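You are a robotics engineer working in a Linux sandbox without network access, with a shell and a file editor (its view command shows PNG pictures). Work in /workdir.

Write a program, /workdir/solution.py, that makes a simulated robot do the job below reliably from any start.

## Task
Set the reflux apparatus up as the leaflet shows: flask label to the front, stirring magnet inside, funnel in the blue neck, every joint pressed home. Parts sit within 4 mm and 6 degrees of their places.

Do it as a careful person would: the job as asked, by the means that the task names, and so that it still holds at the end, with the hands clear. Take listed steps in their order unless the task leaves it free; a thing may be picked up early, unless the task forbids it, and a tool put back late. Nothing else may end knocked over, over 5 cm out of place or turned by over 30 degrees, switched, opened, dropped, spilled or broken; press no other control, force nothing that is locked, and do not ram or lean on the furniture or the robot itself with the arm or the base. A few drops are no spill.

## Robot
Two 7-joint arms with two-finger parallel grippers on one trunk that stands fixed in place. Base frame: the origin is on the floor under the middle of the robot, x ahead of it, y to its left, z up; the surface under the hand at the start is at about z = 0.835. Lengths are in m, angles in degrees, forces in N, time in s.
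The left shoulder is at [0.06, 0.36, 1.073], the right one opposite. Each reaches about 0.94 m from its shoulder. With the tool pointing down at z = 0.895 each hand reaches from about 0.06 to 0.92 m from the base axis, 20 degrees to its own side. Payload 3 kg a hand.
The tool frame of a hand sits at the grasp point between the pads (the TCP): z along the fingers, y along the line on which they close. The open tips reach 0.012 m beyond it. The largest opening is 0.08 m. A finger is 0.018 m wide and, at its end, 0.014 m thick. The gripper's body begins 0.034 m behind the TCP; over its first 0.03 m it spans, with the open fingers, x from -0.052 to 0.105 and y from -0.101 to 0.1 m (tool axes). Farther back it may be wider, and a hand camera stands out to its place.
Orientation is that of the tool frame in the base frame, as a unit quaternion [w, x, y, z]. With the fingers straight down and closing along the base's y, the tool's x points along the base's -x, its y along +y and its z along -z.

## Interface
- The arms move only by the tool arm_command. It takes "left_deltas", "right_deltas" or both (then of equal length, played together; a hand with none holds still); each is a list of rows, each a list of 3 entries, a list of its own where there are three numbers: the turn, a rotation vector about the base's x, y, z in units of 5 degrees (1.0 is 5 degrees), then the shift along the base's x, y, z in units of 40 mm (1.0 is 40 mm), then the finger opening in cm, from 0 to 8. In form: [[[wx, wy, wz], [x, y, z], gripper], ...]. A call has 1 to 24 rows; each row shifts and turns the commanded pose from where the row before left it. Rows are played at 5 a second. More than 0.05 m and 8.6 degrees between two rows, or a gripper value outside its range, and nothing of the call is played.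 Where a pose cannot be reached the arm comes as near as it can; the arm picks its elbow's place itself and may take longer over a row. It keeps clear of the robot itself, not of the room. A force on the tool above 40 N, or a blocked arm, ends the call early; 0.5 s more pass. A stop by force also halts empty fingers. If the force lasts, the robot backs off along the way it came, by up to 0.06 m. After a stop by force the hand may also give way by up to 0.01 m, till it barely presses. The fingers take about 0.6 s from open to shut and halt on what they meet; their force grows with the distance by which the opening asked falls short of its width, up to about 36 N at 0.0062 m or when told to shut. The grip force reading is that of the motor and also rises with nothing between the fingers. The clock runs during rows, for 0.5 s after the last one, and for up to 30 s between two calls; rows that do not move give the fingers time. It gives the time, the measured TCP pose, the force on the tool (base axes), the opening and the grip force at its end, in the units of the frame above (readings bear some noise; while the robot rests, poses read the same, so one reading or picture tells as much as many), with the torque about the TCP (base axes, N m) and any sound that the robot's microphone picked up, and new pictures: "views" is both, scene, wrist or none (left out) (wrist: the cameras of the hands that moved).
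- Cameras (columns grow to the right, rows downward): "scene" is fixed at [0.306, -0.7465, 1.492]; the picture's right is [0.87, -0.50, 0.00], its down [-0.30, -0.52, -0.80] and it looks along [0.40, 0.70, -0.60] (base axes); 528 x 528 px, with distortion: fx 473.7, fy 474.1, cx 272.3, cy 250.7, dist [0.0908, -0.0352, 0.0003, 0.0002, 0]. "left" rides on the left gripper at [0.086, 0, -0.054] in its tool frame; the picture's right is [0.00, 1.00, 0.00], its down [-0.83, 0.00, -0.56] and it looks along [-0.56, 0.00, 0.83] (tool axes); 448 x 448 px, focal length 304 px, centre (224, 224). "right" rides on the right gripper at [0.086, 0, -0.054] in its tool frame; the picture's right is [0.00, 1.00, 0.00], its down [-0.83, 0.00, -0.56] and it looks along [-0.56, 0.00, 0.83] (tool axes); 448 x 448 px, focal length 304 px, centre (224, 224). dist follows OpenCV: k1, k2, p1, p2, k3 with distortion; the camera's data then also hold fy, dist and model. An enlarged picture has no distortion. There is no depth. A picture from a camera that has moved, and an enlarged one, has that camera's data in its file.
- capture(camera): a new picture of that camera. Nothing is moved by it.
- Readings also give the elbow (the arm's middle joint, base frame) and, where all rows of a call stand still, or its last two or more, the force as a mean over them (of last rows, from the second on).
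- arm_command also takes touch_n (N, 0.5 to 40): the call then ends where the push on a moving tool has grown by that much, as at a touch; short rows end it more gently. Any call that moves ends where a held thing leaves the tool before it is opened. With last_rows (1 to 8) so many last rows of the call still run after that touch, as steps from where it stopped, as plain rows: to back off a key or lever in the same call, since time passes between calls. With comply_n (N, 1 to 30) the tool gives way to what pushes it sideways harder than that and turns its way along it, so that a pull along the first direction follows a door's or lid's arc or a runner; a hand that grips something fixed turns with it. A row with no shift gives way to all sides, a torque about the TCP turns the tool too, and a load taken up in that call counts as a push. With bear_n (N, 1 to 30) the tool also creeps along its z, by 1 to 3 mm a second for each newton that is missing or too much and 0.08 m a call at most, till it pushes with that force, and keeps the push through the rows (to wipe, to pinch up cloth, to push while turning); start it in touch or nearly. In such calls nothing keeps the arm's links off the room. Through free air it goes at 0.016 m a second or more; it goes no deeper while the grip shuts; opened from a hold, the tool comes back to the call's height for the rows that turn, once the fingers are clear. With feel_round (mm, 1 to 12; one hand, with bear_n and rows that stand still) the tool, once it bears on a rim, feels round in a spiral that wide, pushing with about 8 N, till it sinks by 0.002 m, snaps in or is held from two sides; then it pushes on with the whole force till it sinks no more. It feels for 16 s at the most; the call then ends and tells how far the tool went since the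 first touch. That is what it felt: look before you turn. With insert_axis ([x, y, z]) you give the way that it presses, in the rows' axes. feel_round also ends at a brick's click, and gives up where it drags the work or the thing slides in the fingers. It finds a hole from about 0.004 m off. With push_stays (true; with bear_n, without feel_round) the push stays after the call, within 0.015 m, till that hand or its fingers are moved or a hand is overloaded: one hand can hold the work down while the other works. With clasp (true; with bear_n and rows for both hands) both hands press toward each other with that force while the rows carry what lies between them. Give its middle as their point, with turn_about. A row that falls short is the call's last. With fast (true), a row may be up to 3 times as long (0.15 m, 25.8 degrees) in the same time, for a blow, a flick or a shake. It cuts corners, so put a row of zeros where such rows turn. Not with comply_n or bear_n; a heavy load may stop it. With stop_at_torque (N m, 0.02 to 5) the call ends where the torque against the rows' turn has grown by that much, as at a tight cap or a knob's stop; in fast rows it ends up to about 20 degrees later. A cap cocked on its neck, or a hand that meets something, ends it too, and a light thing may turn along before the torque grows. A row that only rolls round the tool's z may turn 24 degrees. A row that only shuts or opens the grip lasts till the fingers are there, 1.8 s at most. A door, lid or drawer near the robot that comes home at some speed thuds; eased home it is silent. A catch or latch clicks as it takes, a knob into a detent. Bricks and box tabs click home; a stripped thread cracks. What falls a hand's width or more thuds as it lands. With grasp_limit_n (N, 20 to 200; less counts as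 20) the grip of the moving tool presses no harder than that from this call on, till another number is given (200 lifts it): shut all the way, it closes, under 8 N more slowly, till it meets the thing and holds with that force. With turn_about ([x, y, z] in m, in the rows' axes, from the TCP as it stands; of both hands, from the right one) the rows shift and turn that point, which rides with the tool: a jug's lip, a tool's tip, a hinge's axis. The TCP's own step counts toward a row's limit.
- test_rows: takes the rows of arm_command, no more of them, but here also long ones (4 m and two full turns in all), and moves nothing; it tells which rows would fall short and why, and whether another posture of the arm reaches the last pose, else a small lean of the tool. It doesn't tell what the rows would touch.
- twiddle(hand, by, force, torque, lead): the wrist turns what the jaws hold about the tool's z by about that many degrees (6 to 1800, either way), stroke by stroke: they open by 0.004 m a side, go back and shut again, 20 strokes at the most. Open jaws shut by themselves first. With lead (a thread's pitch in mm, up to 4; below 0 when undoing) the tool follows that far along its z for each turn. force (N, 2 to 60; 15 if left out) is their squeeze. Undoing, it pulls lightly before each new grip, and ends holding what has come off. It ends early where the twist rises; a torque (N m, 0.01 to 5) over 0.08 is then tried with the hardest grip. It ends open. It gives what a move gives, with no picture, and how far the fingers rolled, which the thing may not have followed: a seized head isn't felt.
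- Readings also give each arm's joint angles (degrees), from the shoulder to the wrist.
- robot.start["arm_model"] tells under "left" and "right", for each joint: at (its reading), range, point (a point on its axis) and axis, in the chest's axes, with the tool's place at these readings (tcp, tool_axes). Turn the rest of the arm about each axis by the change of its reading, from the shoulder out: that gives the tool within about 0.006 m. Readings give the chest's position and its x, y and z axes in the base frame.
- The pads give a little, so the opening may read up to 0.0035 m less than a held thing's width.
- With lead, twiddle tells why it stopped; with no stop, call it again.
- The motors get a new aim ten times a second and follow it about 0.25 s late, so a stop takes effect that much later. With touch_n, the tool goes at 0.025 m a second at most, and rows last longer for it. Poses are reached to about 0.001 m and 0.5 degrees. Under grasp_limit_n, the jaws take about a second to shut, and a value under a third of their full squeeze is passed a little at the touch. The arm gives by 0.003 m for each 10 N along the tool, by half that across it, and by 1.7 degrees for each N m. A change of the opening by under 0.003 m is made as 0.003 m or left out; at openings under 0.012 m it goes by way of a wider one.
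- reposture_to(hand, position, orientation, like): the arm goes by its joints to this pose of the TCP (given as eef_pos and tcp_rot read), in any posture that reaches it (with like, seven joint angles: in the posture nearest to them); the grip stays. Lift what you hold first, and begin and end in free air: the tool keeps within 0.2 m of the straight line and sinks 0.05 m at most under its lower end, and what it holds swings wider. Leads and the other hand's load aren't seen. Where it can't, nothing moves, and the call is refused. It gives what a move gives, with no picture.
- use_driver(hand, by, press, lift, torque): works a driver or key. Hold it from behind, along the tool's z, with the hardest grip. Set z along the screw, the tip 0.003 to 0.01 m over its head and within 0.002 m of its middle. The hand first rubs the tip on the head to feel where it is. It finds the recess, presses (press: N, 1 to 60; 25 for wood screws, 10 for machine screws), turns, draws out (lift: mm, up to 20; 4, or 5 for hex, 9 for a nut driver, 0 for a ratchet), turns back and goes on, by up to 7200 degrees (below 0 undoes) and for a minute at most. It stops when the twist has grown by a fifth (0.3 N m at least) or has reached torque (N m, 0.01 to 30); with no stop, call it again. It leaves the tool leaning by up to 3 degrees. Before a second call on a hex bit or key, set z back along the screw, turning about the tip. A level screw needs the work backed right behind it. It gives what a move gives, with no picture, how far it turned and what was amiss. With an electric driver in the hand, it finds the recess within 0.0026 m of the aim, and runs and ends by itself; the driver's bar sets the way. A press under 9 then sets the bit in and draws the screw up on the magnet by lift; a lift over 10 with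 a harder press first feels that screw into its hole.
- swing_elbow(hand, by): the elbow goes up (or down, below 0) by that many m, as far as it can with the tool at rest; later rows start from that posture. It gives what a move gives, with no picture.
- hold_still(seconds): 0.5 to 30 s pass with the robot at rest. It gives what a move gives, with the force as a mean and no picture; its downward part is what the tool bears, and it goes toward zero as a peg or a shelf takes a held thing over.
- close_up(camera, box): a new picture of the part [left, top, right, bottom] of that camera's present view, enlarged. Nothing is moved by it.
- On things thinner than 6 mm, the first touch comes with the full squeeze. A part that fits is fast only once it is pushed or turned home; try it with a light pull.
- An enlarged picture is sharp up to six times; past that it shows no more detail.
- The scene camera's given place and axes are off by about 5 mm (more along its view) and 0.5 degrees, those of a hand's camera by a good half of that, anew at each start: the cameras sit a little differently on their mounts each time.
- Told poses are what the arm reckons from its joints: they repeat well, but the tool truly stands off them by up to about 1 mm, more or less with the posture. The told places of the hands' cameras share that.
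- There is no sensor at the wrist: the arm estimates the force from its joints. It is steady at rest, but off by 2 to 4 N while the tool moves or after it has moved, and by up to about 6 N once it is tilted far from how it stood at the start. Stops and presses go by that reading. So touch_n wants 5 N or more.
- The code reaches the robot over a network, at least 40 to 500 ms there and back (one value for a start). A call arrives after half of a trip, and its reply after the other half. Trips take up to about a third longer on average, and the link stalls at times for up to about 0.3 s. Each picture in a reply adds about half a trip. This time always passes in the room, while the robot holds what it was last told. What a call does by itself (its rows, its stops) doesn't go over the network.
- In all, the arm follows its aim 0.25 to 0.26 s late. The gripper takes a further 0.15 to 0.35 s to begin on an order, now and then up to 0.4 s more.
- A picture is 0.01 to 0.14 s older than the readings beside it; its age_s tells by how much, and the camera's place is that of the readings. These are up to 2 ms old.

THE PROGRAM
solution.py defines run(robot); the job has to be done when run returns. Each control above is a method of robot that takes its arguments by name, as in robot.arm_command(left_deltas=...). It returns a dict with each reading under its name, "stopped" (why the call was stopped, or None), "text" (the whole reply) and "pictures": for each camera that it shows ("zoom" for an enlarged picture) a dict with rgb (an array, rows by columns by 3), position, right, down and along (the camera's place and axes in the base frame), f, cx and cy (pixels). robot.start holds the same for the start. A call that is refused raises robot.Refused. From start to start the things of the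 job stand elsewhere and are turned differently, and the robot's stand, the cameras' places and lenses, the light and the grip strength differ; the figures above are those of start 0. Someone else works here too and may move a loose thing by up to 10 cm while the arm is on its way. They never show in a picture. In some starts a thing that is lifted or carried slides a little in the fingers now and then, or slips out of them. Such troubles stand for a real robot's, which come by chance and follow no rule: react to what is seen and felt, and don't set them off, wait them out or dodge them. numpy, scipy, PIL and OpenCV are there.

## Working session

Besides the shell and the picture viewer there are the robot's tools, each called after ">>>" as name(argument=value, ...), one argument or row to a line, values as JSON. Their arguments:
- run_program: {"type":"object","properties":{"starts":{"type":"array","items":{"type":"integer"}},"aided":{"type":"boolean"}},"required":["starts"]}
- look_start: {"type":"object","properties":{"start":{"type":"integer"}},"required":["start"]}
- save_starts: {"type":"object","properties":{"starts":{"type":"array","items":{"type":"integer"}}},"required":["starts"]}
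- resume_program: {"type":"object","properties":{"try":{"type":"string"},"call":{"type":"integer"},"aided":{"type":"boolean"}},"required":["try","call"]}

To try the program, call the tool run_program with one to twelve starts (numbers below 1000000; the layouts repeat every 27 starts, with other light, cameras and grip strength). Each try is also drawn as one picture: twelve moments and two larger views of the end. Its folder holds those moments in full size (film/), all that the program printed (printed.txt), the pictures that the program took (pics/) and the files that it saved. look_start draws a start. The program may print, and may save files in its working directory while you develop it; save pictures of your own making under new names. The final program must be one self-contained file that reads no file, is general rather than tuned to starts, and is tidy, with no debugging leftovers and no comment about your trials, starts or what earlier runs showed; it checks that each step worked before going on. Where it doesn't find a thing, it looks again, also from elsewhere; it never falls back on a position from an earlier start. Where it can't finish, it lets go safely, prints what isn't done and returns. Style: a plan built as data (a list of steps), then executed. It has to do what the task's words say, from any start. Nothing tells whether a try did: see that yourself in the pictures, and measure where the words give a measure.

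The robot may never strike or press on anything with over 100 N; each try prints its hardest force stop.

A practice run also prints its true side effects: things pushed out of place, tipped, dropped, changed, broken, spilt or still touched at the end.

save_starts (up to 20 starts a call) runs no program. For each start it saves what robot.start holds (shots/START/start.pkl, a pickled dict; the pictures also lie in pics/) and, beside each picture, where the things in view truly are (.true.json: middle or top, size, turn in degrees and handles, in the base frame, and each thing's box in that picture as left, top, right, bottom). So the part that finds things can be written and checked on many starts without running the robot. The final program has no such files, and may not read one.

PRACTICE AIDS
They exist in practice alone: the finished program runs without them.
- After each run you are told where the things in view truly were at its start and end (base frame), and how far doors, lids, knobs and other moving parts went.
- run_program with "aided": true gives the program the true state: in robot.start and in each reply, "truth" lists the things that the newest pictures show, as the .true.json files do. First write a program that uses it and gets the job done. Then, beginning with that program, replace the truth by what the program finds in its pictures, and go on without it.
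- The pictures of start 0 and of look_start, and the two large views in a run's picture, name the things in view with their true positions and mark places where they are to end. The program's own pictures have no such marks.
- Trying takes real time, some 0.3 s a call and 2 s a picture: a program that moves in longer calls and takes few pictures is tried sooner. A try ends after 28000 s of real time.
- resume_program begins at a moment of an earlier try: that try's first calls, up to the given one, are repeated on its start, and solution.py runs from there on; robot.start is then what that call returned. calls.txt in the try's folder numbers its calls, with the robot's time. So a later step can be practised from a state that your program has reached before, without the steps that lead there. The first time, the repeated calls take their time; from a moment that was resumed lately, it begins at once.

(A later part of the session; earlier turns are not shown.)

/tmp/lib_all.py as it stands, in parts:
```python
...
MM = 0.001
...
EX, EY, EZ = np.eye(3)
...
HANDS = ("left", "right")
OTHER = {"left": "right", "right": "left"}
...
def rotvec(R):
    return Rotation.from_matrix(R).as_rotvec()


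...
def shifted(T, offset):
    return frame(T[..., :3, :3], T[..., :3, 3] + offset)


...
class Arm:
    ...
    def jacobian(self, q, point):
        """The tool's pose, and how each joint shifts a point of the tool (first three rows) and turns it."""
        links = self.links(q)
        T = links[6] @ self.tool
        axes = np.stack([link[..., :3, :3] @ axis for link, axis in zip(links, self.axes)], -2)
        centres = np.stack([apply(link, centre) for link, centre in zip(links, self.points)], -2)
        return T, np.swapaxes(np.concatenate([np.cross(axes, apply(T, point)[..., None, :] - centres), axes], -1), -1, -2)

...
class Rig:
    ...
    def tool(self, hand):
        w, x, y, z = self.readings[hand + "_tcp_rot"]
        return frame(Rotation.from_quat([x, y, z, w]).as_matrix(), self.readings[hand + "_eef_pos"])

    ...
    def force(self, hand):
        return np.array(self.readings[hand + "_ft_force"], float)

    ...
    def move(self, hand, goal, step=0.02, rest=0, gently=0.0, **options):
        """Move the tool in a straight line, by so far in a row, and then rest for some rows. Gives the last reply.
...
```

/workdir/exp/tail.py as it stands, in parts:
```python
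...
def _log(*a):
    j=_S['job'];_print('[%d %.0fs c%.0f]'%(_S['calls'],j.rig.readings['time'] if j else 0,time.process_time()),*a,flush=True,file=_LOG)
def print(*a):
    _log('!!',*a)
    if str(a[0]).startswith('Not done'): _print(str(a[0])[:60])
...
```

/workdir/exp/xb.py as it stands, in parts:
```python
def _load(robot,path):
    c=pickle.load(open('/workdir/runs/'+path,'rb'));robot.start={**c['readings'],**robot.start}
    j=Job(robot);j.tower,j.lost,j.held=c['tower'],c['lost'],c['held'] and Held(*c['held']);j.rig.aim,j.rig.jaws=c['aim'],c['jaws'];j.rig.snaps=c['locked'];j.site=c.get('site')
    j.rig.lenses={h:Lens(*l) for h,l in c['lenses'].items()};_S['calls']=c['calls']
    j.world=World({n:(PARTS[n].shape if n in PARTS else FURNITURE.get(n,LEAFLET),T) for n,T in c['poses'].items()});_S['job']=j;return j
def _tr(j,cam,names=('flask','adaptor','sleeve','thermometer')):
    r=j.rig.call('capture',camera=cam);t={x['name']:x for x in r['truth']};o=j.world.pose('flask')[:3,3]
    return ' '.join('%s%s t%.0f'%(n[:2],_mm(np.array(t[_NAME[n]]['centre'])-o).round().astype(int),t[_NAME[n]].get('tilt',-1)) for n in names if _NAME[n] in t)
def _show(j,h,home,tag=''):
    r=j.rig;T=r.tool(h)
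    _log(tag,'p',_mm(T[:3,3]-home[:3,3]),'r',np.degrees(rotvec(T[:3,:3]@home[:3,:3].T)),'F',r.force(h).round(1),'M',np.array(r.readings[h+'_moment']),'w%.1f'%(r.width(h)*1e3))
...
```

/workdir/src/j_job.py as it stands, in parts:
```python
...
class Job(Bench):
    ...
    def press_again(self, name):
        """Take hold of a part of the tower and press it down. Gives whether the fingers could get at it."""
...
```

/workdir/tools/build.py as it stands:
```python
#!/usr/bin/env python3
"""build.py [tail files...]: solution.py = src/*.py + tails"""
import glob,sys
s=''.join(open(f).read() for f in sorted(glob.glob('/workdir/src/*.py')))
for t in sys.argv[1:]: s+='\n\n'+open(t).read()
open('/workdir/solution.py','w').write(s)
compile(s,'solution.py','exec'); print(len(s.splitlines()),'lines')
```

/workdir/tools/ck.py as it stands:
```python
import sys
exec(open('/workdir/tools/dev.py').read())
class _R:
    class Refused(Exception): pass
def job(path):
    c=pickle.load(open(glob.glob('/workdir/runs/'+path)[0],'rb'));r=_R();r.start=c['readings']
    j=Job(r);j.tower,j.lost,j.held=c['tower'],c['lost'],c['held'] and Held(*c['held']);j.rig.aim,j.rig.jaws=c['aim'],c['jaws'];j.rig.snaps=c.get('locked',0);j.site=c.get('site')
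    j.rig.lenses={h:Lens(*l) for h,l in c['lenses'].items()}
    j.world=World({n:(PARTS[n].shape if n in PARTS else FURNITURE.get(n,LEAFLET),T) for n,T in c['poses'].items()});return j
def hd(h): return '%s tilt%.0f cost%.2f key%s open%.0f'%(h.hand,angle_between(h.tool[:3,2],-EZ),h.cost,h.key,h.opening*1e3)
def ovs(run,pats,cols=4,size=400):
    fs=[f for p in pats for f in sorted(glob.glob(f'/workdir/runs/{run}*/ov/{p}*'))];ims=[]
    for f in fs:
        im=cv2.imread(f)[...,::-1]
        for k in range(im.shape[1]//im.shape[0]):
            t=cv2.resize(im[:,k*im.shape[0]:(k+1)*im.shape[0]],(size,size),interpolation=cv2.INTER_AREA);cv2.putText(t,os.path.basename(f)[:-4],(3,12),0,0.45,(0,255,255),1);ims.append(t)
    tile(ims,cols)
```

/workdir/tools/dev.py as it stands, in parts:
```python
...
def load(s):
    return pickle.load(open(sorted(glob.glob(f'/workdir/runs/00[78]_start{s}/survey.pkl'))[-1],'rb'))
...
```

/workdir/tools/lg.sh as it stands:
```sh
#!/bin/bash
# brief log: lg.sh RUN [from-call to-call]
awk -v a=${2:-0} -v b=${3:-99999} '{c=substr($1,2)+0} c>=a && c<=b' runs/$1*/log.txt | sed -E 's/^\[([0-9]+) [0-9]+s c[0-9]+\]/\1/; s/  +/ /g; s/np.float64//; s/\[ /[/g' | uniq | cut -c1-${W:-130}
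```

```bash
cd /workdir && W=190 tools/lg.sh 029_start0 | grep -vE 'refit|search'; ls runs/029_start0/z_*
```

```text
525 host sleeve q0.83 [0.84 0.84 0.83 0.82] [-0.8 -1. 0.3] 0.0d
526 held thermometer q0.69 tip [-2.4 -0.6 0.6] 12.7d w5.4 err[0 0 0]
527 lined left tilt18 cost0.00 keyNone open27
534 sunk tip-seat [0.7 0.4 130. ] 0.2d w5.4
534 start p [1.2 0.3 130. ] r [0.03 0.16 0.02] F [1.5 1.2 -0.5] M [-0.23 0.3 -0.17] w5.4
534 [22.1 35.2 14. 60.9 -11.6 67.5 10.8]
536 dn120 p [0.5 0.2 119.6] r [0.03 0.16 0.02] F [1.5 1.6 -1. ] M [-0.26 0.28 -0.16] w5.4
537 dn110 p [0.5 0. 110.3] r [0.03 0.16 0.02] F [-0.2 1.7 3.2] M [-0.23 0.19 -0.14] w5.4
538 dn100 p [0.8 0.2 100.8] r [0.03 0.16 0.02] F [0.5 2.2 1.3] M [-0.31 0.16 -0.09] w5.4
539 dn90 p [0.8 0. 90.3] r [0.03 0.16 0.02] F [0.1 2.3 1.1] M [-0.3 0.14 -0.07] w5.4
540 dn80 p [0.7 -0.3 80.3] r [0.03 0.16 0.02] F [0.2 3.2 2.2] M [-0.33 0.19 -0.09] w5.4
542 fl[0 0 68] t0 ad[0 -38 125] t0 sl[0 -38 149] t0 th[0 -38 198] t0
543 dn70 p [0.8 0.2 70.7] r [0.01 0.16 0.13] F [-0.1 1.9 1.3] M [-0.33 0.26 -0.16] w5.4
544 dn60 p [0.7 0.3 60.2] r [0.03 0.16 0.02] F [-0.1 1.8 1.8] M [-0.32 0.19 -0.18] w5.4
546 fl[0 0 68] t0 ad[0 -38 125] t0 sl[0 -38 149] t0 th[0 -38 178] t0
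547 dn50 p [0.9 0.2 50.5] r [0.03 0.16 0.02] F [0.4 0.6 1. ] M [-0.14 0.18 -0.24] w5.4
548 dn40 p [0.8 0.4 40.7] r [0.03 0.16 0.02] F [1.8 2.1 1.9] M [-0.18 0.32 -0.29] w5.4
549 dn30 p [0.5 0.4 30.6] r [0.03 0.16 0.02] F [1.4 2.1 2. ] M [-0.17 0.34 -0.29] w5.4
550 dn20 p [1. 0.1 20.7] r [0.03 0.16 0.02] F [0.3 0.8 1.6] M [-0.01 0.18 -0.17] w5.4
551 dn10 p [0.4 0.1 11.3] r [0.03 0.16 0.02] F [0.7 0.8 2.3] M [-0.08 0.34 -0.15] w5.4
553 fl[0 0 68] t0 ad[0 -38 125] t0 sl[0 -38 149] t0 th[0 -38 128] t0
554 dn9 p [0.6 -0.1 10.3] r [0.03 0.16 0.02] F [0.6 0.9 2. ] M [-0.1 0.27 -0.15] w5.4
555 dn8 p [0.6 0.3 9.2] r [0.03 0.16 0.02] F [1. 0.5 2. ] M [-0.06 0.32 -0.17] w5.4
556 dn7 p [0.7 0.1 8.1] r [0.03 0.16 0.02] F [1.6 0.5 2.8] M [-0.07 0.4 -0.19] w5.4
557 dn6 p [0.6 0.2 7.1] r [0.03 0.16 0.02] F [0.7 1. 2. ] M [-0.14 0.29 -0.18] w5.4
558 dn5 p [0.5 0.2 5.9] r [0.03 0.16 0.02] F [1.5 0.9 2.9] M [-0.11 0.43 -0.21] w5.4
559 dn4 p [0.8 0.1 4.7] r [0.03 0.16 0.02] F [2. 0.9 3.6] M [-0.12 0.48 -0.21] w5.4
560 dn3 p [0.8 0.2 3.8] r [0.03 0.16 0.02] F [2.9 2. 3.2] M [-0.2 0.55 -0.23] w5.4
561 dn2 p [0.7 0.1 2.8] r [0.03 0.16 0.02] F [2.3 1.2 2.2] M [-0.15 0.53 -0.24] w5.4
562 dn1 p [0.7 0.1 2.8] r [0.03 0.16 0.02] F [2.3 1.2 2.1] M [-0.14 0.52 -0.23] w5.4
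563 dn0 p [0.5 0.2 1.2] r [0.03 0.16 0.02] F [2.1 1.9 1.8] M [-0.21 0.5 -0.28] w5.4
565 fl[0 0 68] t0 ad[0 -38 125] t0 sl[0 -38 149] t0 th[0 -38 118] t0
566 dn-1 p [0.5 0.2 0.8] r [0.03 0.16 0.02] F [2.2 1.8 3.2] M [-0.24 0.49 -0.28] w5.4
567 dn-2 p [0.5 0.2 0.7] r [0.01 0.05 0.03] F [2.2 2. 5.3] M [-0.24 0.5 -0.28] w5.4
568 dn-3 p [0.5 0.2 0.7] r [-0.02 -0.06 0.03] F [2. 2.1 6.7] M [-0.24 0.5 -0.27] w5.4
569 dn-4 p [0.5 0.1 0.7] r [-0.02 -0.06 0.03] F [1.7 2.4 8. ] M [-0.22 0.5 -0.28] w5.4
570 dn-5 p [0.4 0.1 0.7] r [-0.02 -0.06 0.03] F [1.5 2.7 9.4] M [-0.22 0.52 -0.27] w5.4
571 dn-6 p [0.4 0.1 0.7] r [-0.02 -0.06 0.03] F [1.5 2.5 9.2] M [-0.23 0.51 -0.27] w5.4
572 dn-7 p [0.4 0.1 0.7] r [-0.02 -0.06 0.03] F [1.3 2.9 10.7] M [-0.21 0.52 -0.28] w5.4
573 dn-8 p [0.4 0. 0.7] r [-0.07 -0.3 0.01] F [0.9 3.1 12. ] M [-0.22 0.52 -0.27] w5.4
574 dn-9 p [0.3 0. 0.6] r [-0.07 -0.3 0.01] F [0.7 3.3 13.3] M [-0.22 0.54 -0.28] w5.4
575 dn-10 p [0.3 0. 0.6] r [-0.18 -0.28 -0. ] F [0.4 3.5 14.6] M [-0.2 0.54 -0.27] w5.4
576 dn-11 p [0.3 -0.1 0.6] r [-0.18 -0.28 -0. ] F [0.2 3.7 16. ] M [-0.19 0.55 -0.28] w5.4
577 HEARD pop
577 dn-12 p [0.7 -1.5 0.4] r [-0.2 -0.39 -0. ] F [1.6 1.3 15.7] M [-0.17 0.52 -0.31] w5.4
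579 fl[1 0 68] t1 ad[0 -38 124] t1 sl[0 -40 149] t1 th[1 -40 118] t0
580 HEARD snap
580 dn-13 p [0.3 -1.3 -0.7] r [-0.23 -0.5 0. ] F [0.1 1.7 16.7] M [-0.19 0.36 -0.32] w5.4
582 fl[1 0 68] t1 ad[0 -38 124] t1 sl[0 -40 149] t0 th[0 -40 117] t0
583 dn-14 p [0.4 -1.3 -0.7] r [-0.23 -0.5 0. ] F [0.4 2.1 17. ] M [-0.22 0.38 -0.36] w5.4
584 up0 p [0.8 -1.4 -0.7] r [-0.18 -0.28 -0. ] F [0.2 2.3 16.4] M [-0.13 0.5 -0.36] w5.4
585 up1 p [0.5 -1.2 -0.7] r [-0.2 -0.39 -0. ] F [0.7 2.4 14.1] M [-0.26 0.37 -0.38] w5.4
586 up2 p [0.4 -0.9 -0.7] r [-0.2 -0.39 -0. ] F [1.1 2.5 13. ] M [-0.27 0.33 -0.38] w5.4
587 up3 p [0.5 -0.6 -0.5] r [-0.18 -0.28 -0. ] F [0.3 2.6 11.4] M [-0.31 0.25 -0.35] w5.4
588 up4 p [0.9 -0.7 -0.5] r [-0.18 -0.28 -0. ] F [0. 2.1 9.7] M [-0.28 0.27 -0.34] w5.4
589 up5 p [0.6 -0.2 -0.5] r [-0.18 -0.28 -0. ] F [0.4 2.3 8. ] M [-0.3 0.21 -0.33] w5.4
590 up6 p [0.7 -0.8 -0.5] r [-0.18 -0.28 -0. ] F [0.5 1.9 6.5] M [-0.19 0.19 -0.34] w5.4
591 up7 p [0.5 -0.1 -0.6] r [-0.18 -0.28 -0. ] F [0.2 1.3 5.4] M [-0.22 0.11 -0.32] w5.4
592 up8 p [0.7 -0.4 -0.6] r [-0.02 -0.06 0.03] F [0.3 1.4 4.2] M [-0.17 0.11 -0.3 ] w5.4
593 up9 p [1. -0.1 -0.6] r [-0.11 -0.04 -0.1 ] F [-0.3 1.2 3.1] M [-0.23 0.12 -0.29] w5.4
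594 up10 p [1. -0.3 -0.6] r [-0.02 -0.06 0.03] F [0.2 1.4 2. ] M [-0.22 0.05 -0.3 ] w5.4
595 up11 p [1.3 -0.5 -0.7] r [-0.02 -0.06 0.03] F [-0.2 1.5 0.7] M [-0.17 0.1 -0.28] w5.4
596 up12 p [0.2 0.3 -0.5] r [-0.01 0.05 0.14] F [0.3 1.6 -2.8] M [-0.16 0.11 -0.32] w5.4
597 up13 p [0.4 0.2 -0.4] r [-0.08 0.18 0.01] F [0.2 1.6 -3.3] M [-0.17 0.14 -0.32] w5.4
598 up14 p [1. 0. 0.9] r [-0.1 0.07 0.01] F [-0.2 1.2 -3.3] M [-0.2 0.1 -0.3] w5.4
599 up15 p [1.1 0. 2.2] r [-0.1 0.07 0.01] F [-0.3 1.2 -3.5] M [-0.19 0.1 -0.33] w5.4
600 up16 p [1. 0.1 3.5] r [-0.1 0.07 0.01] F [-0.1 2.4 -3.5] M [-0.39 0.19 -0.31] w5.4
601 up17 p [1.4 -0.1 4.5] r [-0.1 0.07 0.01] F [-0.3 2.6 -3.6] M [-0.41 0.16 -0.34] w5.4
602 up18 p [1.4 -0.1 4.5] r [-0.1 0.07 0.01] F [-0.3 2.6 -3.6] M [-0.42 0.16 -0.33] w5.4
603 up19 p [1. 0.3 5.9] r [-0.1 0.07 0.01] F [2.2 1.8 -2.5] M [-0.31 0.42 -0.28] w5.4
604 up20 p [1.3 -0.1 6.9] r [-0.1 0.07 0.01] F [1.7 2. -2.4] M [-0.32 0.39 -0.31] w5.4
605 up21 p [1.5 0. 8.1] r [-0.1 0.07 0.01] F [0.9 1.3 -2.3] M [-0.25 0.32 -0.27] w5.4
606 fl[0 0 76] t1 ad[1 -38 133] t1 sl[1 -38 158] t1 th[0 -38 125] t1
runs/029_start0/z_0.png
runs/029_start0/z_dn-12.png
runs/029_start0/z_dn-13.png
runs/029_start0/z_dn0.png
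runs/029_start0/z_dn10.png
runs/029_start0/z_dn60.png
runs/029_start0/z_dn80.png
```

```bash
cd /workdir && cat > exp/x.py <<'EOF'
@_main
def run(robot):
    j=_load(robot,'027_start9/ck_611.pkl');rig=j.rig;h='left';o='right';rig.jaws[h]=0;rig.aim[h]=rig.tool(h)
    home=rig.tool(h);_show(j,h,home,'start');_log(_tr(j,o))
    for k in range(8):
        r=rig.move(h,shifted(rig.aim[h],MM*EZ),0.004,rest=2);_show(j,h,home,'up%d'%k)
        if r.get('heard'): _log(_tr(j,o))
    _log(_tr(j,o))
    while rig.force(h)[2]<21:
        r=rig.move(h,shifted(rig.aim[h],-1.5*MM*EZ),0.004,rest=2);_show(j,h,home,'dn')
        if r.get('heard'): _log(_tr(j,o))
    while rig.tool(h)[2,3]<home[2,3]+5*MM and rig.force(h)[2]>-8:
        r=rig.move(h,shifted(rig.aim[h],2*MM*EZ),0.004,rest=2);_show(j,h,home,'up')
        if r.get('heard'): _log(_tr(j,o))
    _log(_tr(j,o))
EOF
python3 tools/build.py exp/tail.py exp/xb.py exp/x.py
```

```text
2847 lines
```

>>> resume_program(
  try="runs/027_start9",
  call=502,
  aided=true,
)

```text
start 9: the program ran to its end; ended at 747 s after 40 calls; force stops 0; side effects: rfx thermometer is still touched; picture: runs/030_start9/film.png
truly, at the start (base frame, m): heating block middle [0.799, -0.06, 0.864], turned -179.0 degrees; stirring magnet middle [0.625, -0.44, 0.868], turned -90.0 degrees; dial thermometer middle [0.605, -0.055, 0.852], turned 129.0 degrees; three-neck flask middle [0.697, 0.115, 0.884], turned -133.0 degrees; thermometer adaptor middle [0.821, -0.181, 0.845], turned 81.0 degrees; rubber sleeve middle [0.616, -0.382, 0.872], turned -79.0 degrees; stem thermometer middle [0.776, 0.251, 0.925], turned -90.0 degrees; dropping funnel middle [0.738, -0.188, 0.849], turned 75.0 degrees; funnel stopper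 middle [0.66, -0.393, 0.846], turned 134.0 degrees; coil condenser middle [0.835, -0.457, 0.848], turned -57.0 degrees; drying tube middle [0.782, -0.389, 0.847], turned -91.0 degrees; vented bung middle [0.843, -0.313, 0.845], turned -7.0 degrees; bench balance tare key middle [0.703, 0.471, 0.939], slid to -0.0 (shut 0.0, open 0.002)
truly, at the end (base frame, m): heating block middle [0.713, -0.039, 0.864], turned -90.0 degrees; stirring magnet middle [0.711, -0.039, 0.852], turned -96.0 degrees; dial thermometer middle [0.658, -0.091, 0.886], turned 118.0 degrees; three-neck flask middle [0.715, -0.039, 0.912], turned -90.0 degrees; thermometer adaptor middle [0.715, -0.077, 0.973], turned -121.0 degrees; rubber sleeve middle [0.715, -0.077, 0.997], turned -141.0 degrees; stem thermometer middle [0.715, -0.077, 0.965], turned 162.0 degrees; dropping funnel middle [0.738, -0.188, 0.849], turned 75.0 degrees; funnel stopper middle [0.66, -0.393, 0.846], turned 134.0 degrees; coil condenser middle [0.835, -0.457, 0.848], turned -57.0 degrees; drying tube middle [0.782, -0.389, 0.847], turned -91.0 degrees; vented bung middle [0.843, -0.313, 0.845], turned -7.0 degrees; spares drawer middle [0.741, -0.154, 0.68], slid to 0.0 (shut 0.0, open 0.35); leaflet middle [1.029, -0.273, 0.968], turned -91.0 degrees
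truly, parts that move: bench balance tare key slides from 0 (shut) to 2 (open) mm: -0 at the start, -0 to -0 on the way, -0 at the end; weighing drawer slides from 0 (shut) to 350 (open) mm: 0 at the start, 0 to 0 on the way, 0 at the end; spares drawer slides from 0 (shut) to 350 (open) mm: 0 at the start, 0 to 0 on the way, 0 at the end
```

```bash
cd /workdir && W=190 tools/lg.sh 030_start9 | grep -vE 'refit|search'
```

```text
611 start p [0. 0. 0.] r [0. 0. 0.] F [0.8 1.4 0.6] M [-0.15 0.02 -0.04] w5.3
612 fl[0 1 68] t0 ad[0 -37 125] t0 sl[0 -37 149] t0 th[0 -37 117] t0
613 up0 p [-0.3 0. 1.5] r [0. 0. 0.] F [0.8 2.3 0. ] M [-0.36 0.01 -0.18] w5.3
614 up1 p [-0.4 -0.1 2.7] r [0. 0. 0.] F [0.7 2.1 -0.3] M [-0.29 0.07 -0.21] w5.3
615 up2 p [-0.3 0. 3.5] r [0. 0. 0.] F [0.9 2.1 -0.5] M [-0.25 0.14 -0.14] w5.3
616 up3 p [-0.1 0. 4.3] r [0. 0. 0.] F [0.8 1.9 -1. ] M [-0.17 0.08 -0.18] w5.3
617 up4 p [0. 0. 5.2] r [0. 0. 0.] F [0.6 1.8 -1.2] M [-0.12 0.06 -0.14] w5.3
618 up5 p [-0.2 -0.2 6.3] r [0. 0. 0.] F [0.9 1.9 -1.6] M [-0.14 0.15 -0.19] w5.3
619 up6 p [-0.2 -0.1 7.3] r [0. 0. 0.] F [0.4 1.6 -1.9] M [-0.1 0.11 -0.24] w5.3
620 up7 p [-0.1 -0.1 8.2] r [0. 0. 0.] F [0.4 1.4 -1.9] M [-0.12 0.03 -0.14] w5.3
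621 fl[0 1 68] t0 ad[0 -37 133] t0 sl[0 -37 157] t0 th[0 -37 125] t0
622 dn p [-0.1 0. 6.7] r [0. 0. 0.] F [0.5 1.1 -1.1] M [-0.23 -0.08 -0.1 ] w5.3
623 dn p [0.1 0. 5.4] r [0. 0. 0.] F [0.7 1.4 -0.3] M [-0.2 0.07 -0.12] w5.3
624 dn p [0. -0.2 4. ] r [0. 0. 0.] F [0.6 1.2 0.5] M [-0.13 0.08 -0.01] w5.3
625 dn p [-0.1 -0.4 2.5] r [0. 0. 0.] F [0.6 1.4 0.5] M [-0.12 0.08 -0.05] w5.3
626 dn p [-0.1 0. 1.2] r [0. 0. 0.] F [0.6 1.7 1.3] M [-0.11 0.04 -0.15] w5.3
627 dn p [-0.1 0. 1.1] r [-0.04 -0.11 0.01] F [0.4 1.9 4.2] M [-0.11 0.05 -0.14] w5.3
628 dn p [-0.1 -0.1 1. ] r [-0.04 -0.11 0.01] F [0.2 2.1 5.5] M [-0.1 0.06 -0.15] w5.3
629 dn p [-0.1 -0.1 1. ] r [-0.08 -0.23 -0.02] F [-0.3 2.3 8.1] M [-0.1 0.07 -0.15] w5.3
630 dn p [-0.1 -0.2 1. ] r [0.03 -0.27 -0.01] F [-0.6 2.7 9.5] M [-0.09 0.08 -0.15] w5.3
631 dn p [-0.1 -0.2 0.9] r [-0.12 -0.34 -0.02] F [-1. 2.9 10.9] M [-0.07 0.11 -0.14] w5.3
632 dn p [-0.2 -0.2 0.9] r [-0.13 -0.45 -0.12] F [-1.5 3.3 13.5] M [-0.05 0.1 -0.16] w5.3
633 dn p [-0.2 -0.2 0.8] r [-0.13 -0.45 -0.12] F [-1.7 3.4 14.9] M [-0.03 0.13 -0.14] w5.3
634 dn p [-0.1 -0.3 0.8] r [-0.17 -0.56 -0.11] F [-2. 3.6 17.5] M [-0.05 0.13 -0.15] w5.3
635 HEARD pop
635 dn p [0. -1.7 0.5] r [-0.5 -0.82 -0.17] F [0.5 0.5 17.8] M [-0.3 0.15 -0.07] w5.3
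636 fl[0 0 68] t1 ad[1 -39 125] t1 sl[0 -39 150] t1 th[1 -39 117] t1
637 dn p [-0.4 -3.1 -0.3] r [-0.89 -0.93 -0.21] F [1.1 -1.3 18.4] M [-0.37 0.13 -0.07] w5.3
638 dn p [-0.8 -3. -0.4] r [-0.82 -1.07 -0.18] F [1.3 -1.2 20.2] M [-0.45 0.07 -0.09] w5.3
639 dn p [-0.6 -3. -0.5] r [-0.97 -1.16 -0.23] F [0.1 -0.7 23. ] M [-0.39 -0.09 -0.13] w5.3
640 up p [-0.8 -2.8 -0.5] r [-0.82 -1.07 -0.18] F [1. -0.7 20.4] M [-0.42 -0.15 -0.12] w5.3
641 up p [-0.4 -3. -0.3] r [-0.75 -0.86 -0.19] F [0.3 -0.5 17.5] M [-0.31 -0.09 -0.2 ] w5.3
642 up p [-0.4 -2.7 -0.1] r [-0.71 -0.75 -0.2 ] F [0.4 -0.9 14.7] M [-0.4 -0.17 -0.08] w5.3
643 up p [0.5 -2.2 0.5] r [-0.57 -0.68 -0.19] F [-0.5 -0.3 11.9] M [-0.29 -0.11 -0.15] w5.3
644 up p [-0.1 -0.9 1. ] r [-0.43 -0.61 -0.18] F [0.3 -0.6 10.7] M [-0.14 -0.04 -0.21] w5.3
645 up p [-0.1 -0.4 1.7] r [-0.24 -0.42 -0.14] F [0.2 -0.1 8.2] M [-0.08 -0.04 -0.08] w5.3
646 up p [0.2 -0.9 1.7] r [-0.1 -0.34 -0.13] F [-0.5 0.8 6.6] M [-0.1 -0.14 -0.05] w5.3
647 up p [0.1 -0.2 2.1] r [-0.06 -0.24 -0.13] F [-0.7 0.8 3.8] M [-0.15 -0.29 -0.08] w5.3
648 up p [0.1 -0.2 2.2] r [0.05 -0.27 -0.11] F [-0.6 0.9 2. ] M [-0.16 -0.25 -0.09] w5.3
649 up p [0.2 -0.1 2.8] r [0.02 -0.01 -0.11] F [-0.8 0.5 -0.9] M [-0.13 -0.23 -0.09] w5.3
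650 up p [0. -0.1 5.1] r [0.02 -0.01 -0.11] F [0. 0.5 -1.7] M [-0.08 -0.03 -0.09] w5.3
651 fl[0 1 69] t0 ad[0 -37 130] t0 sl[0 -37 154] t0 th[0 -37 122] t0
```

```bash
cd /workdir && grep -n "press_again\|take" runs/027_start9/log.txt | sed -n '8,16p'; python3 - <<'EOF'
import pickle
c=pickle.load(open('/workdir/runs/027_start9/ck_611.pkl','rb'));print(c['jaws'],c['readings']['left_eef_pos'],c['readings']['right_eef_pos'])
EOF
cat > exp/x.py <<'EOF'
@_main
def run(robot):
    j=_load(robot,'027_start9/ck_611.pkl');rig=j.rig
    h=min(HANDS,key=rig.width);o=OTHER[h];rig.jaws[h]=0;rig.aim[h]=rig.tool(h);rig.aim[o]=rig.tool(o)
    home=rig.tool(h);_show(j,h,home,'start '+h);_log(_tr(j,h))
    for k in range(7):
        r=rig.move(h,shifted(rig.aim[h],1.5*MM*EZ),0.004,rest=2);_show(j,h,home,'up%d'%k)
        if r.get('heard'): _log(_tr(j,h))
    _log(_tr(j,h))
EOF
python3 tools/build.py exp/tail.py exp/xb.py exp/x.py
```

```text
200:[540 758s c117]  press_again flask True
216:[562 792s c118]  press_again thermometer True
235:[587 829s c119]  press_again flask True
253:[611 864s c120]  press_again flask True
256:[611 864s c123]  take funnel right tilt9 cost0.53 key(False, 124, np.float64(90.0)) open40
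287:[640 910s c128]  take funnel right tilt45 cost0.30 key(False, 108, np.float64(105.0)) open40
325:[695 981s c135]  press_again flask False
346:[760 1096s c164]  take stopper right tilt0 cost0.40 key(False, 72, 0) open43
369:[819 1173s c168]  press_again flask False
{'left': 0.0273, 'right': 0.05} [0.4003, 0.42, 1.1999] [0.7105, -0.0219, 1.0432]
2841 lines
```

>>> resume_program(
  try="runs/027_start9",
  call=560,
  aided=true,
)

```text
start 9: the program ran to its end; ended at 796 s after 9 calls; force stops 0; side effects: rfx thermometer is still touched; picture: runs/031_start9/film.png
truly, at the start (base frame, m): heating block middle [0.799, -0.06, 0.864], turned -179.0 degrees; stirring magnet middle [0.625, -0.44, 0.868], turned -90.0 degrees; dial thermometer middle [0.605, -0.055, 0.852], turned 129.0 degrees; three-neck flask middle [0.697, 0.115, 0.884], turned -133.0 degrees; thermometer adaptor middle [0.821, -0.181, 0.845], turned 81.0 degrees; rubber sleeve middle [0.616, -0.382, 0.872], turned -79.0 degrees; stem thermometer middle [0.776, 0.251, 0.925], turned -90.0 degrees; dropping funnel middle [0.738, -0.188, 0.849], turned 75.0 degrees; funnel stopper middle [0.66, -0.393, 0.846], turned 134.0 degrees; coil condenser middle [0.835, -0.457, 0.848], turned -57.0 degrees; drying tube middle [0.782, -0.389, 0.847], turned -91.0 degrees; vented bung middle [0.843, -0.313, 0.845], turned -7.0 degrees; bench balance tare key middle [0.703, 0.471, 0.939], slid to -0.0 (shut 0.0, open 0.002)
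truly, at the end (base frame, m): heating block middle [0.714, -0.039, 0.864], turned -90.0 degrees; stirring magnet middle [0.712, -0.039, 0.851], turned -96.0 degrees; dial thermometer middle [0.658, -0.09, 0.886], turned 118.0 degrees; three-neck flask middle [0.715, -0.039, 0.91], turned -90.0 degrees; thermometer adaptor middle [0.715, -0.077, 0.978], turned -121.0 degrees; rubber sleeve middle [0.715, -0.077, 1.003], turned -141.0 degrees; stem thermometer middle [0.715, -0.077, 0.97], turned 162.0 degrees; dropping funnel middle [0.738, -0.188, 0.849], turned 75.0 degrees; funnel stopper middle [0.66, -0.393, 0.846], turned 134.0 degrees; coil condenser middle [0.835, -0.457, 0.848], turned -57.0 degrees; drying tube middle [0.782, -0.389, 0.847], turned -91.0 degrees; vented bung middle [0.843, -0.313, 0.845], turned -7.0 degrees; spares drawer middle [0.741, -0.154, 0.68], slid to 0.0 (shut 0.0, open 0.35); leaflet middle [1.029, -0.273, 0.968], turned -91.0 degrees
truly, parts that move: bench balance tare key slides from 0 (shut) to 2 (open) mm: -0 at the start, -0 to -0 on the way, -0 at the end; spares drawer slides from 0 (shut) to 350 (open) mm: 0 at the start, 0 to 0 on the way, 0 at the end
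```

```bash
cd /workdir && W=190 tools/lg.sh 031_start9 | grep -vE 'refit|search'
```

```text
611 start right p [0. 0. 0.] r [0. 0. 0.] F [-0.7 -0.7 0. ] M [0.18 0.27 0.31] w5.6
612 fl[0 1 67] t0 ad[0 -37 124] t0 sl[0 -37 149] t0 th[0 -37 117] t0
613 up0 p [0.1 -0.1 1.2] r [0. 0. 0.] F [0. -0.7 -0.4] M [0.3 0.32 0.04] w5.6
614 up1 p [-0.1 -0.2 2.9] r [0.03 -0.11 -0. ] F [0. -1.2 -0.7] M [0.31 0.2 0.17] w5.6
615 up2 p [0.1 -0.2 4.1] r [0.03 -0.11 -0. ] F [0.5 -1.6 -0.8] M [0.23 0.28 0.03] w5.6
616 up3 p [0.2 0.1 6. ] r [0. 0. 0.] F [-0.1 -1.5 -1.2] M [0.24 0.2 0.07] w5.6
617 up4 p [0.1 0.1 7.7] r [0. 0. 0.] F [-0.4 -0.9 -0.7] M [0.07 0.03 0. ] w5.6
618 up5 p [0.2 0. 8.4] r [0. 0. 0.] F [-0.1 -0.6 -1. ] M [-0.01 0.05 0.06] w5.6
619 up6 p [0.1 -0.1 10.7] r [0. 0. 0.] F [-0.1 -1.2 -1.2] M [0.34 0.1 0.03] w5.6
620 fl[0 1 67] t0 ad[0 -37 135] t0 sl[0 -37 160] t0 th[0 -37 127] t0
```

```bash
cd /workdir && cat > /tmp/id.py <<'EOF'
exec(open('/workdir/tools/ck.py').read())
def recs(run):
    f=open(glob.glob('/workdir/runs/'+run+'*/rec.pkl')[0],'rb');out=[]
    while True:
        try: out.append(pickle.load(f))
        except EOFError: return out
j=job('027_start0/sub_505.pkl')
for run,a,b in (('029',563,576),('030',626,634)):
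    R=[r for r in recs(run) if a<=r[0]<=b];r0=R[0]
    for r in R[2::3]+R[-1:]:
        _,h,aim,tool,q,F,M,_=r
        d=lambda r:np.r_[r[3][:3,3]-r[2][:3,3],rotvec(r[3][:3,:3]@r[2][:3,:3].T)]
        J=j.rig.arms[h].jacobian(q,np.zeros(3))[1]
        W=np.r_[F-r0[5],M-r0[6]]
        s=np.r_[1e3,1e3,1e3,57.3,57.3,57.3]
        print(run,r[0],'W',W.round(2),'defl',((d(r)-d(r0))*s).round(2),'pred',(J@np.diag(1/np.array([600,600,600,600,250,150,50.]))@J.T@W*s).round(2))
EOF
OMP_NUM_THREADS=1 python3 -W ignore /tmp/id.py
cat > exp/x.py <<'EOF'
@_main
def run(robot):
    j=_load(robot,'027_start9/ck_611.pkl');rig=j.rig
    _log(j.press_again('adaptor'),rig.snaps,rig.pops)
    _log(j.press_again('sleeve'),rig.snaps,rig.pops)
EOF
python3 tools/build.py exp/tail.py exp/xb.py exp/x.py
```

```text
029 567 W [ 0.1   0.1   3.5  -0.03  0.    0.  ] defl [ 0.    0.    1.5  -0.02 -0.11  0.  ] pred [ 1.39 -0.73  5.68 -0.32 -0.55  0.01]
029 570 W [-0.6   0.8   7.6  -0.01  0.02  0.01] defl [-0.1  -0.1   4.5  -0.05 -0.22  0.01] pred [ 2.81 -1.19 11.77 -0.61 -1.11  0.04]
029 573 W [-1.2   1.2  10.2  -0.01  0.02  0.01] defl [-0.1  -0.2   7.5  -0.1  -0.46 -0.01] pred [ 3.6  -1.69 15.64 -0.8  -1.46  0.03]
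029 576 W [-1.9   1.8  14.2   0.02  0.05  0.  ] defl [-0.2  -0.3  10.4  -0.21 -0.44 -0.03] pred [ 4.87 -2.29 21.59 -1.09 -2.    0.02]
029 576 W [-1.9   1.8  14.2   0.02  0.05  0.  ] defl [-0.2  -0.3  10.4  -0.21 -0.44 -0.03] pred [ 4.87 -2.29 21.59 -1.09 -2.    0.02]
030 628 W [-0.4   0.4   4.2   0.01  0.02  0.  ] defl [ 0.   -0.1   2.8  -0.04 -0.11  0.01] pred [ 1.44 -0.81  6.52 -0.37 -0.59  0.02]
030 631 W [-1.6   1.2   9.6   0.04  0.07  0.01] defl [ 0.   -0.2   7.2  -0.12 -0.34 -0.02] pred [ 2.95 -1.9  14.5  -0.82 -1.27  0.03]
030 634 W [-2.6   1.9  16.2   0.06  0.09  0.  ] defl [ 0.   -0.3  11.6  -0.17 -0.56 -0.11] pred [ 4.99 -3.35 24.69 -1.39 -2.19  0.03]
030 634 W [-2.6   1.9  16.2   0.06  0.09  0.  ] defl [ 0.   -0.3  11.6  -0.17 -0.56 -0.11] pred [ 4.99 -3.35 24.69 -1.39 -2.19  0.03]
2837 lines
```

>>> resume_program(
  try="runs/027_start9",
  call=611,
  aided=true,
)

```text
start 9: the program ran to its end; ended at 935 s after 42 calls; force stops 0; side effects: none; picture: runs/032_start9/film.png
truly, at the start (base frame, m): heating block middle [0.799, -0.06, 0.864], turned -179.0 degrees; stirring magnet middle [0.625, -0.44, 0.868], turned -90.0 degrees; dial thermometer middle [0.605, -0.055, 0.852], turned 129.0 degrees; three-neck flask middle [0.697, 0.115, 0.884], turned -133.0 degrees; thermometer adaptor middle [0.821, -0.181, 0.845], turned 81.0 degrees; rubber sleeve middle [0.616, -0.382, 0.872], turned -79.0 degrees; stem thermometer middle [0.776, 0.251, 0.925], turned -90.0 degrees; dropping funnel middle [0.738, -0.188, 0.849], turned 75.0 degrees; funnel stopper middle [0.66, -0.393, 0.846], turned 134.0 degrees; coil condenser middle [0.835, -0.457, 0.848], turned -57.0 degrees; drying tube middle [0.782, -0.389, 0.847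], turned -91.0 degrees; vented bung middle [0.843, -0.313, 0.845], turned -7.0 degrees; bench balance tare key middle [0.703, 0.471, 0.939], slid to -0.0 (shut 0.0, open 0.002)
truly, at the end (base frame, m): heating block middle [0.714, -0.039, 0.864], turned -90.0 degrees; dial thermometer middle [0.658, -0.091, 0.886], turned 118.0 degrees; three-neck flask middle [0.715, -0.039, 0.911], turned -90.0 degrees; thermometer adaptor middle [0.715, -0.077, 0.968], turned -123.0 degrees; rubber sleeve middle [0.715, -0.077, 0.992], turned -145.0 degrees; stem thermometer middle [0.715, -0.077, 0.96], turned 158.0 degrees; dropping funnel middle [0.738, -0.188, 0.849], turned 75.0 degrees; funnel stopper middle [0.66, -0.393, 0.846], turned 134.0 degrees; coil condenser middle [0.835, -0.457, 0.848], turned -57.0 degrees; drying tube middle [0.782, -0.389, 0.847], turned -91.0 degrees; spares drawer middle [0.741, -0.154, 0.68], slid to 0.0 (shut 0.0, open 0.35); leaflet middle [1.029, -0.273, 0.968], turned -91.0 degrees; bench balance tare key middle [0.703, 0.471, 0.939], slid to -0.0 (shut 0.0, open 0.002)
truly, parts that move: bench balance tare key slides from 0 (shut) to 2 (open) mm: -0 at the start, -0 to -0 on the way, -0 at the end; spares drawer slides from 0 (shut) to 350 (open) mm: 0 at the start, 0 to 0 on the way, 0 at the end
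```

```bash
cd /workdir && W=190 tools/lg.sh 032_start9 | grep -vE 'refit|search'
```

```text
623 gw 2.0 [0. -0.1 0. ] dF [-0.4 0.3 1.9] F [0.2 1.1 3.6] w20.1
624 gw 2.0 [-0.1 0. -0.1] dF [1.1 0.5 3.2] F [1.7 0.7 6.8] w20.1
625 gw 2.0 [0. 0. -0.1] dF [-4. -0.5 5.1] F [-3.4 -0.8 10.6] w20.1
626 gw 1.3 [-0.2 0. -0.1] dF [2.1 1.4 3.8] F [2.7 0.4 11.6] w20.1
627 gw 1.3 [-0.1 0. -0.1] dF [-2.8 0. 7.1] F [-2.2 -1.1 15.5] w20.1
628 HEARD snap
628 gw 1.3 [-0.2 0. 0.2] dF [0.5 0.2 6.3] F [1.1 -1.6 17. ] w20.1
629 pressed snaps 4 pops 0 
631 press_again adaptor True
631 True 4 0
640 gw 2.0 [0. 0. 0.] dF [-0.4 -0.3 2.7] F [1. -1.4 1.8] w20.1
641 gw 2.0 [0. 0. 0.] dF [-1. -0.3 4.3] F [0.4 -2. 5.7] w20.1
642 gw 2.0 [-0.1 -0.1 0. ] dF [0.8 -0.1 5.7] F [2.2 -2.5 9.5] w20.1
643 gw 1.3 [0. 0. 0.] dF [-1.8 -1.8 5.6] F [-0.4 -4.8 11.7] w20.1
644 gw 1.3 [0. -0.1 -0.1] dF [-0. 0. 5.9] F [1.4 -3.3 13.3] w20.1
645 gw 1.3 [0. -0.1 -0.1] dF [-0.5 -0.1 8.8] F [1. -3.7 17.1] w20.1
646 gw 1.3 [0. -0.1 -0.1] dF [-0.9 0.3 8.5] F [0.6 -3.9 19.1] w20.1
647 gw 1.3 [-0.1 -0.1 -0.1] dF [1.2 0.1 9.1] F [2.7 -4.4 20.9] w20.1
648 gw 1.3 [-0.1 -0.1 -0.6] dF [-1.3 -1.4 9.6] F [0.2 -6.2 22.5] w20.1
649 gw 1.3 [0. 0.1 -1.5] dF [0.5 0.7 9.1] F [2. -4.3 23. ] w20.1
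650 gw 1.3 [-0.2 0.4 -3.1] dF [0.5 0.6 10.4] F [2. -4.5 24.6] w20.1
651 pressed snaps 4 pops 0 
653 press_again sleeve True
653 True 4 0
```

```bash
cd /workdir && cat > /tmp/id.py <<'EOF'
exec(open('/workdir/tools/ck.py').read())
from scipy.optimize import nnls
def recs(run):
    f=open(glob.glob('/workdir/runs/'+run+'*/rec.pkl')[0],'rb');out=[]
    while True:
        try: out.append(pickle.load(f))
        except EOFError: return out
j=job('027_start0/sub_505.pkl')
s=np.r_[1e3,1e3,1e3,200,200,200]
A=[];B=[];L=[]
d=lambda r:np.r_[r[3][:3,3]-r[2][:3,3],rotvec(r[3][:3,:3]@r[2][:3,:3].T)]
for run,a,b in (('028',539,543),('029',563,596),('030',626,649),('032',622,629),('032',639,651)):
    R=[r for r in recs(run) if a<=r[0]<=b];AA=[];BB=[]
    for r in R:
        _,h,aim,tool,q,F,M,_=r
        J=j.rig.arms[h].jacobian(q,np.zeros(3))[1];W=np.r_[F,M]
        AA.append(np.c_[J*(J.T@W),np.r_[F,0,0,0],np.r_[0,0,0,M]]*s[:,None]);BB.append(d(r)*s)
    AA=np.array(AA);BB=np.array(BB);A.append(AA-AA.mean(0));B.append(BB-BB.mean(0))
    print(run,h,q.round())
for cols in (7,9):
    c,res=nnls(np.concatenate(A).reshape(-1,9)[:,:cols],np.concatenate(B).ravel());print((1/c).round(),res/np.sqrt(np.concatenate(B).size))
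    for a,b in zip(A,B): print('  ',b.std(0).round(2),(a[...,:cols]@c-b).std(0).round(2))
EOF
OMP_NUM_THREADS=1 python3 -W ignore /tmp/id.py
```

```text
028 left [ 20.  34.  14.  73. -10.  56.  11.]
029 left [ 21.  36.  13.  78. -13.  49.  13.]
030 left [28. 35.  7. 79. -4. 48. -2.]
032 right [  8.  26.  13. 105.  60.  33.  81.]
032 right [  -1.   49.   10.   79.   79.   93. -129.]
[2503.  882. 1273.   inf  592.  912. 1046.] 0.5112196415734103
   [0.08 0.5  3.88 2.37 0.51 0.42] [0.49 0.89 0.1  1.93 1.57 0.52]
   [0.25 0.56 3.89 0.31 0.63 0.12] [0.5  0.28 0.84 0.29 0.58 0.13]
   [0.3  1.2  4.97 1.19 1.2  0.26] [0.51 0.56 0.53 0.57 0.41 0.15]
   [0.7  0.64 3.19 0.2  0.81 0.25] [0.42 0.61 0.36 0.26 0.39 0.14]
   [0.57 0.36 4.41 0.67 0.67 0.18] [0.27 0.56 0.59 0.23 0.47 0.18]
[3581. 1032. 1422.   inf  960.  902.   inf 9301.   61.] 0.4401151276782265
   [0.08 0.5  3.88 2.37 0.51 0.42] [0.5  0.87 0.14 1.05 0.99 0.26]
   [0.25 0.56 3.89 0.31 0.63 0.12] [0.49 0.29 0.86 0.28 0.26 0.18]
   [0.3  1.2  4.97 1.19 1.2  0.26] [0.52 0.54 0.52 0.31 0.36 0.23]
   [0.7  0.64 3.19 0.2  0.81 0.25] [0.26 0.55 0.26 0.21 0.37 0.13]
   [0.57 0.36 4.41 0.67 0.67 0.18] [0.28 0.44 0.62 0.2  0.29 0.31]
```

```bash
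cd /workdir && W=150 tools/lg.sh 027_start11 440 570 | grep -vE 'search' | cut -c1-150; W=150 tools/lg.sh 027_start9 400 440 | grep -vE 'search|refit'
```

```text
456 refit sleeve q0.56 2.5mm 0.8d err[-1 -1 1]
456 refit sleeve q0.39 2.5mm 1.0d err[-1 -1 2]
459 refit sleeve q0.55 0.7mm 0.1d err[0 -1 1]
459 refit sleeve q0.38 0.3mm 0.1d err[-1 -1 1]
461 refit sleeve q0.47 1.6mm 0.5d err[-2 -1 1]
461 refit sleeve q0.31 1.5mm 0.4d err[-2 -1 1]
461 refit sleeve q0.47 1.5mm 0.4d err[-2 -1 1]
461 refit sleeve q0.32 1.5mm 0.4d err[-2 -1 1]
491 host adaptor q0.64 [0.57 0.72] [0.2 0.1 -0.3] 0.0d
491 held sleeve q0.59 tip [-0.4 -0.1 0.2] 0.9d w19.2 err[0 0 0]
492 lined right tilt1 cost0.27 keyNone open38
499 sunk tip-seat [0.5 -0.3 10. ] 0.2d w19.2
500 STOP arm_command stopped in row 2 (ri on the tool changed by as much as was asked; the comma {'right': [1.8, -0.9, 0.1]}
500 gw 9.0 tip-seat [0.6 -0.2 7.9] 0.2d dF [0. -0.3 0.5] F [1.8 -0.9 0.1] w19.2
503 sunk tip-seat [1.2 -0. 9.6] 0.3d w19.2
504 STOP arm_command stopped in row 2 (ri on the tool changed by as much as was asked; the comma {'right': [0.6, -0.3, 1.3]}
504 gw 8.6 tip-seat [1.2 -0.2 7.9] 0.3d dF [0.6 0.5 1.6] F [0.6 -0.3 1.3] w19.2
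509 sunk tip-seat [-1.3 -0.4 10.1] 0.2d w19.2
510 STOP arm_command stopped in row 2 (ri on the tool changed by as much as was asked; the comma {'right': [1.7, -0.7, 0.5]}
510 gw 9.1 tip-seat [-1.6 -0.3 7.7] 0.2d dF [0.2 1. 0.5] F [1.7 -0.7 0.5] w19.2
513 sunk tip-seat [0.8 1.1 9.6] 0.3d w19.2
514 STOP arm_command stopped in row 2 (ri on the tool changed by as much as was asked; the comma {'right': [0.3, -1.7, 0.0]}
514 gw 8.6 tip-seat [0.7 1.5 7.9] 0.3d dF [0. -0.1 -0.4] F [0.3 -1.7 0. ] w19.2
519 sunk tip-seat [-0.9 -0.8 9.5] 0.1d w19.2
520 STOP arm_command stopped in row 3 (ri on the tool changed by as much as was asked; the comma {'right': [0.5, -1.0, 1.4]}
520 gw 8.5 tip-seat [-0.7 -0.8 7.7] 0.1d dF [0.6 0.5 1.5] F [0.5 -1. 1.4] w19.2
523 sunk tip-seat [-0.7 1. 9.5] 0.1d w19.2
524 STOP arm_command stopped in row 2 (ri on the tool changed by as much as was asked; the comma {'right': [1.5, -0.4, 0.2]}
524 gw 8.5 tip-seat [-0.8 0.8 7.8] 0.2d dF [0.7 -0.2 -0.1] F [1.5 -0.4 0.2] w19.2
527 sunk tip-seat [0.3 -1.1 9.6] 0.3d w19.2
528 STOP arm_command stopped in row 3 (ri on the tool changed by as much as was asked; the comma {'right': [0.4, -1.0, 0.1]}
528 gw 8.6 tip-seat [0.3 -1.3 7.8] 0.3d dF [-1.1 -0.3 -0.8] F [0.4 -1. 0.1] w19.2
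529 !! Trouble the sleeve does not go into the adaptor
556 host adaptor q0.56 [0.45 0.67] [-0. -0.1 -0.2] 0.0d
556 held sleeve q0.51 tip [-0.5 1.4 -0.2] 1.3d w19.2 err[0 0 1]
557 lined right tilt1 cost0.24 keyNone open38
560 sunk tip-seat [0.2 0. 10. ] 0.1d w19.2
561 gw 9.0 tip-seat [-0.4 0.1 1.4] 0.1d dF [0.1 -0.2 0. ] F [0.5 -0.1 1. ] w19.2
561 inserted tip-seat [-0.4 0.1 1.4] 0.1d
562 gw 2.0 tip-seat [-0.2 0.2 1.3] 0.1d dF [-0.3 0.3 1.5] F [0.2 -0.1 3.7] w19.2
563 gw 2.0 tip-seat [0.1 0.4 1.2] 0.3d dF [0.3 -0.4 3.3] F [0.8 -1.2 7.1] w19.2
564 gw 2.0 tip-seat [-0. 0.6 1.1] 0.5d dF [0.4 1.4 4.5] F [0.9 0.1 10.4] w19.2
565 gw 1.3 tip-seat [0.1 0.7 1. ] 0.5d dF [-0.7 0.1 4.8] F [-0.2 -1.6 12.6] w19.2
566 gw 1.3 tip-seat [0.1 0.6 1. ] 0.6d dF [-0.4 1.5 4.6] F [0.1 -0.5 13.8] w19.2
567 gw 1.3 tip-seat [-0.1 0.7 0.9] 0.7d dF [1. 1.3 7. ] F [1.5 -0.9 16.9] w19.2
568 HEARD snap
568 gw 1.3 tip-seat [-0.2 0.3 -0.1] 0.5d dF [-3.1 -1.6 5.8] F [-2.6 -4.2 17.5] w19.2
569 pressed snaps 3 pops 0 tip-seat [-0.1 0.3 -0.1] 0.6d
424 host adaptor q0.85 [0.81 0.89] [-0.1 -0.1 -0.7] 0.0d
424 held sleeve q0.53 tip [-0.4 -0.1 0.2] 0.4d w20.1 err[0 0 0]
425 lined right tilt0 cost0.20 keyNone open39
428 sunk tip-seat [-0.5 0.1 10.4] 0.1d w20.1
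429 STOP arm_command stopped in row 4 (ri on the tool changed by as much as was asked; the comma {'right': [0.4, -1.3, 0.0]}
429 gw 9.4 tip-seat [-0.1 0.6 2.3] 0.1d dF [-0.7 0.9 0.4] F [0.4 -1.3 0. ] w20.1
429 inserted tip-seat [-0.1 0.6 2.3] 0.1d
430 gw 2.0 tip-seat [0. 0.6 2.3] 0.1d dF [-0.5 -0.1 1.2] F [-0.1 -1.7 2.6] w20.1
431 gw 2.0 tip-seat [0. 0.8 2.2] 0.2d dF [0.3 -0.5 2.4] F [0.7 -2.5 5.4] w20.1
432 gw 2.0 tip-seat [0.2 1. 2.2] 0.2d dF [-2.2 -0.1 4.1] F [-1.8 -2.5 8.8] w20.1
433 gw 1.3 tip-seat [0.1 1.1 2.2] 0.4d dF [0.2 1.1 2.9] F [0.6 -1.7 9.6] w20.1
434 gw 1.3 tip-seat [0. 1. 2.1] 0.5d dF [-0. 1.2 5.5] F [0.4 -1.8 12.7] w20.1
435 gw 1.3 tip-seat [0. 1.1 2.1] 0.5d dF [-0.4 1.4 5.2] F [0. -2. 14.3] w20.1
436 gw 1.3 tip-seat [0. 1.1 2. ] 0.5d dF [-0.9 1.4 5.8] F [-0.5 -2.2 15.8] w20.1
437 gw 1.3 tip-seat [-0.2 1.2 2.2] 0.8d dF [0.5 0.8 6.3] F [0.9 -3. 17.2] w20.1
438 HEARD snap
438 gw 1.3 tip-seat [-0.1 0.9 1. ] 0.5d dF [-3.2 -0.9 7.8] F [-2.8 -4.9 19.6] w20.1
439 pressed snaps 3 pops 0 tip-seat [-0.2 0.8 1.1] 0.5d
```

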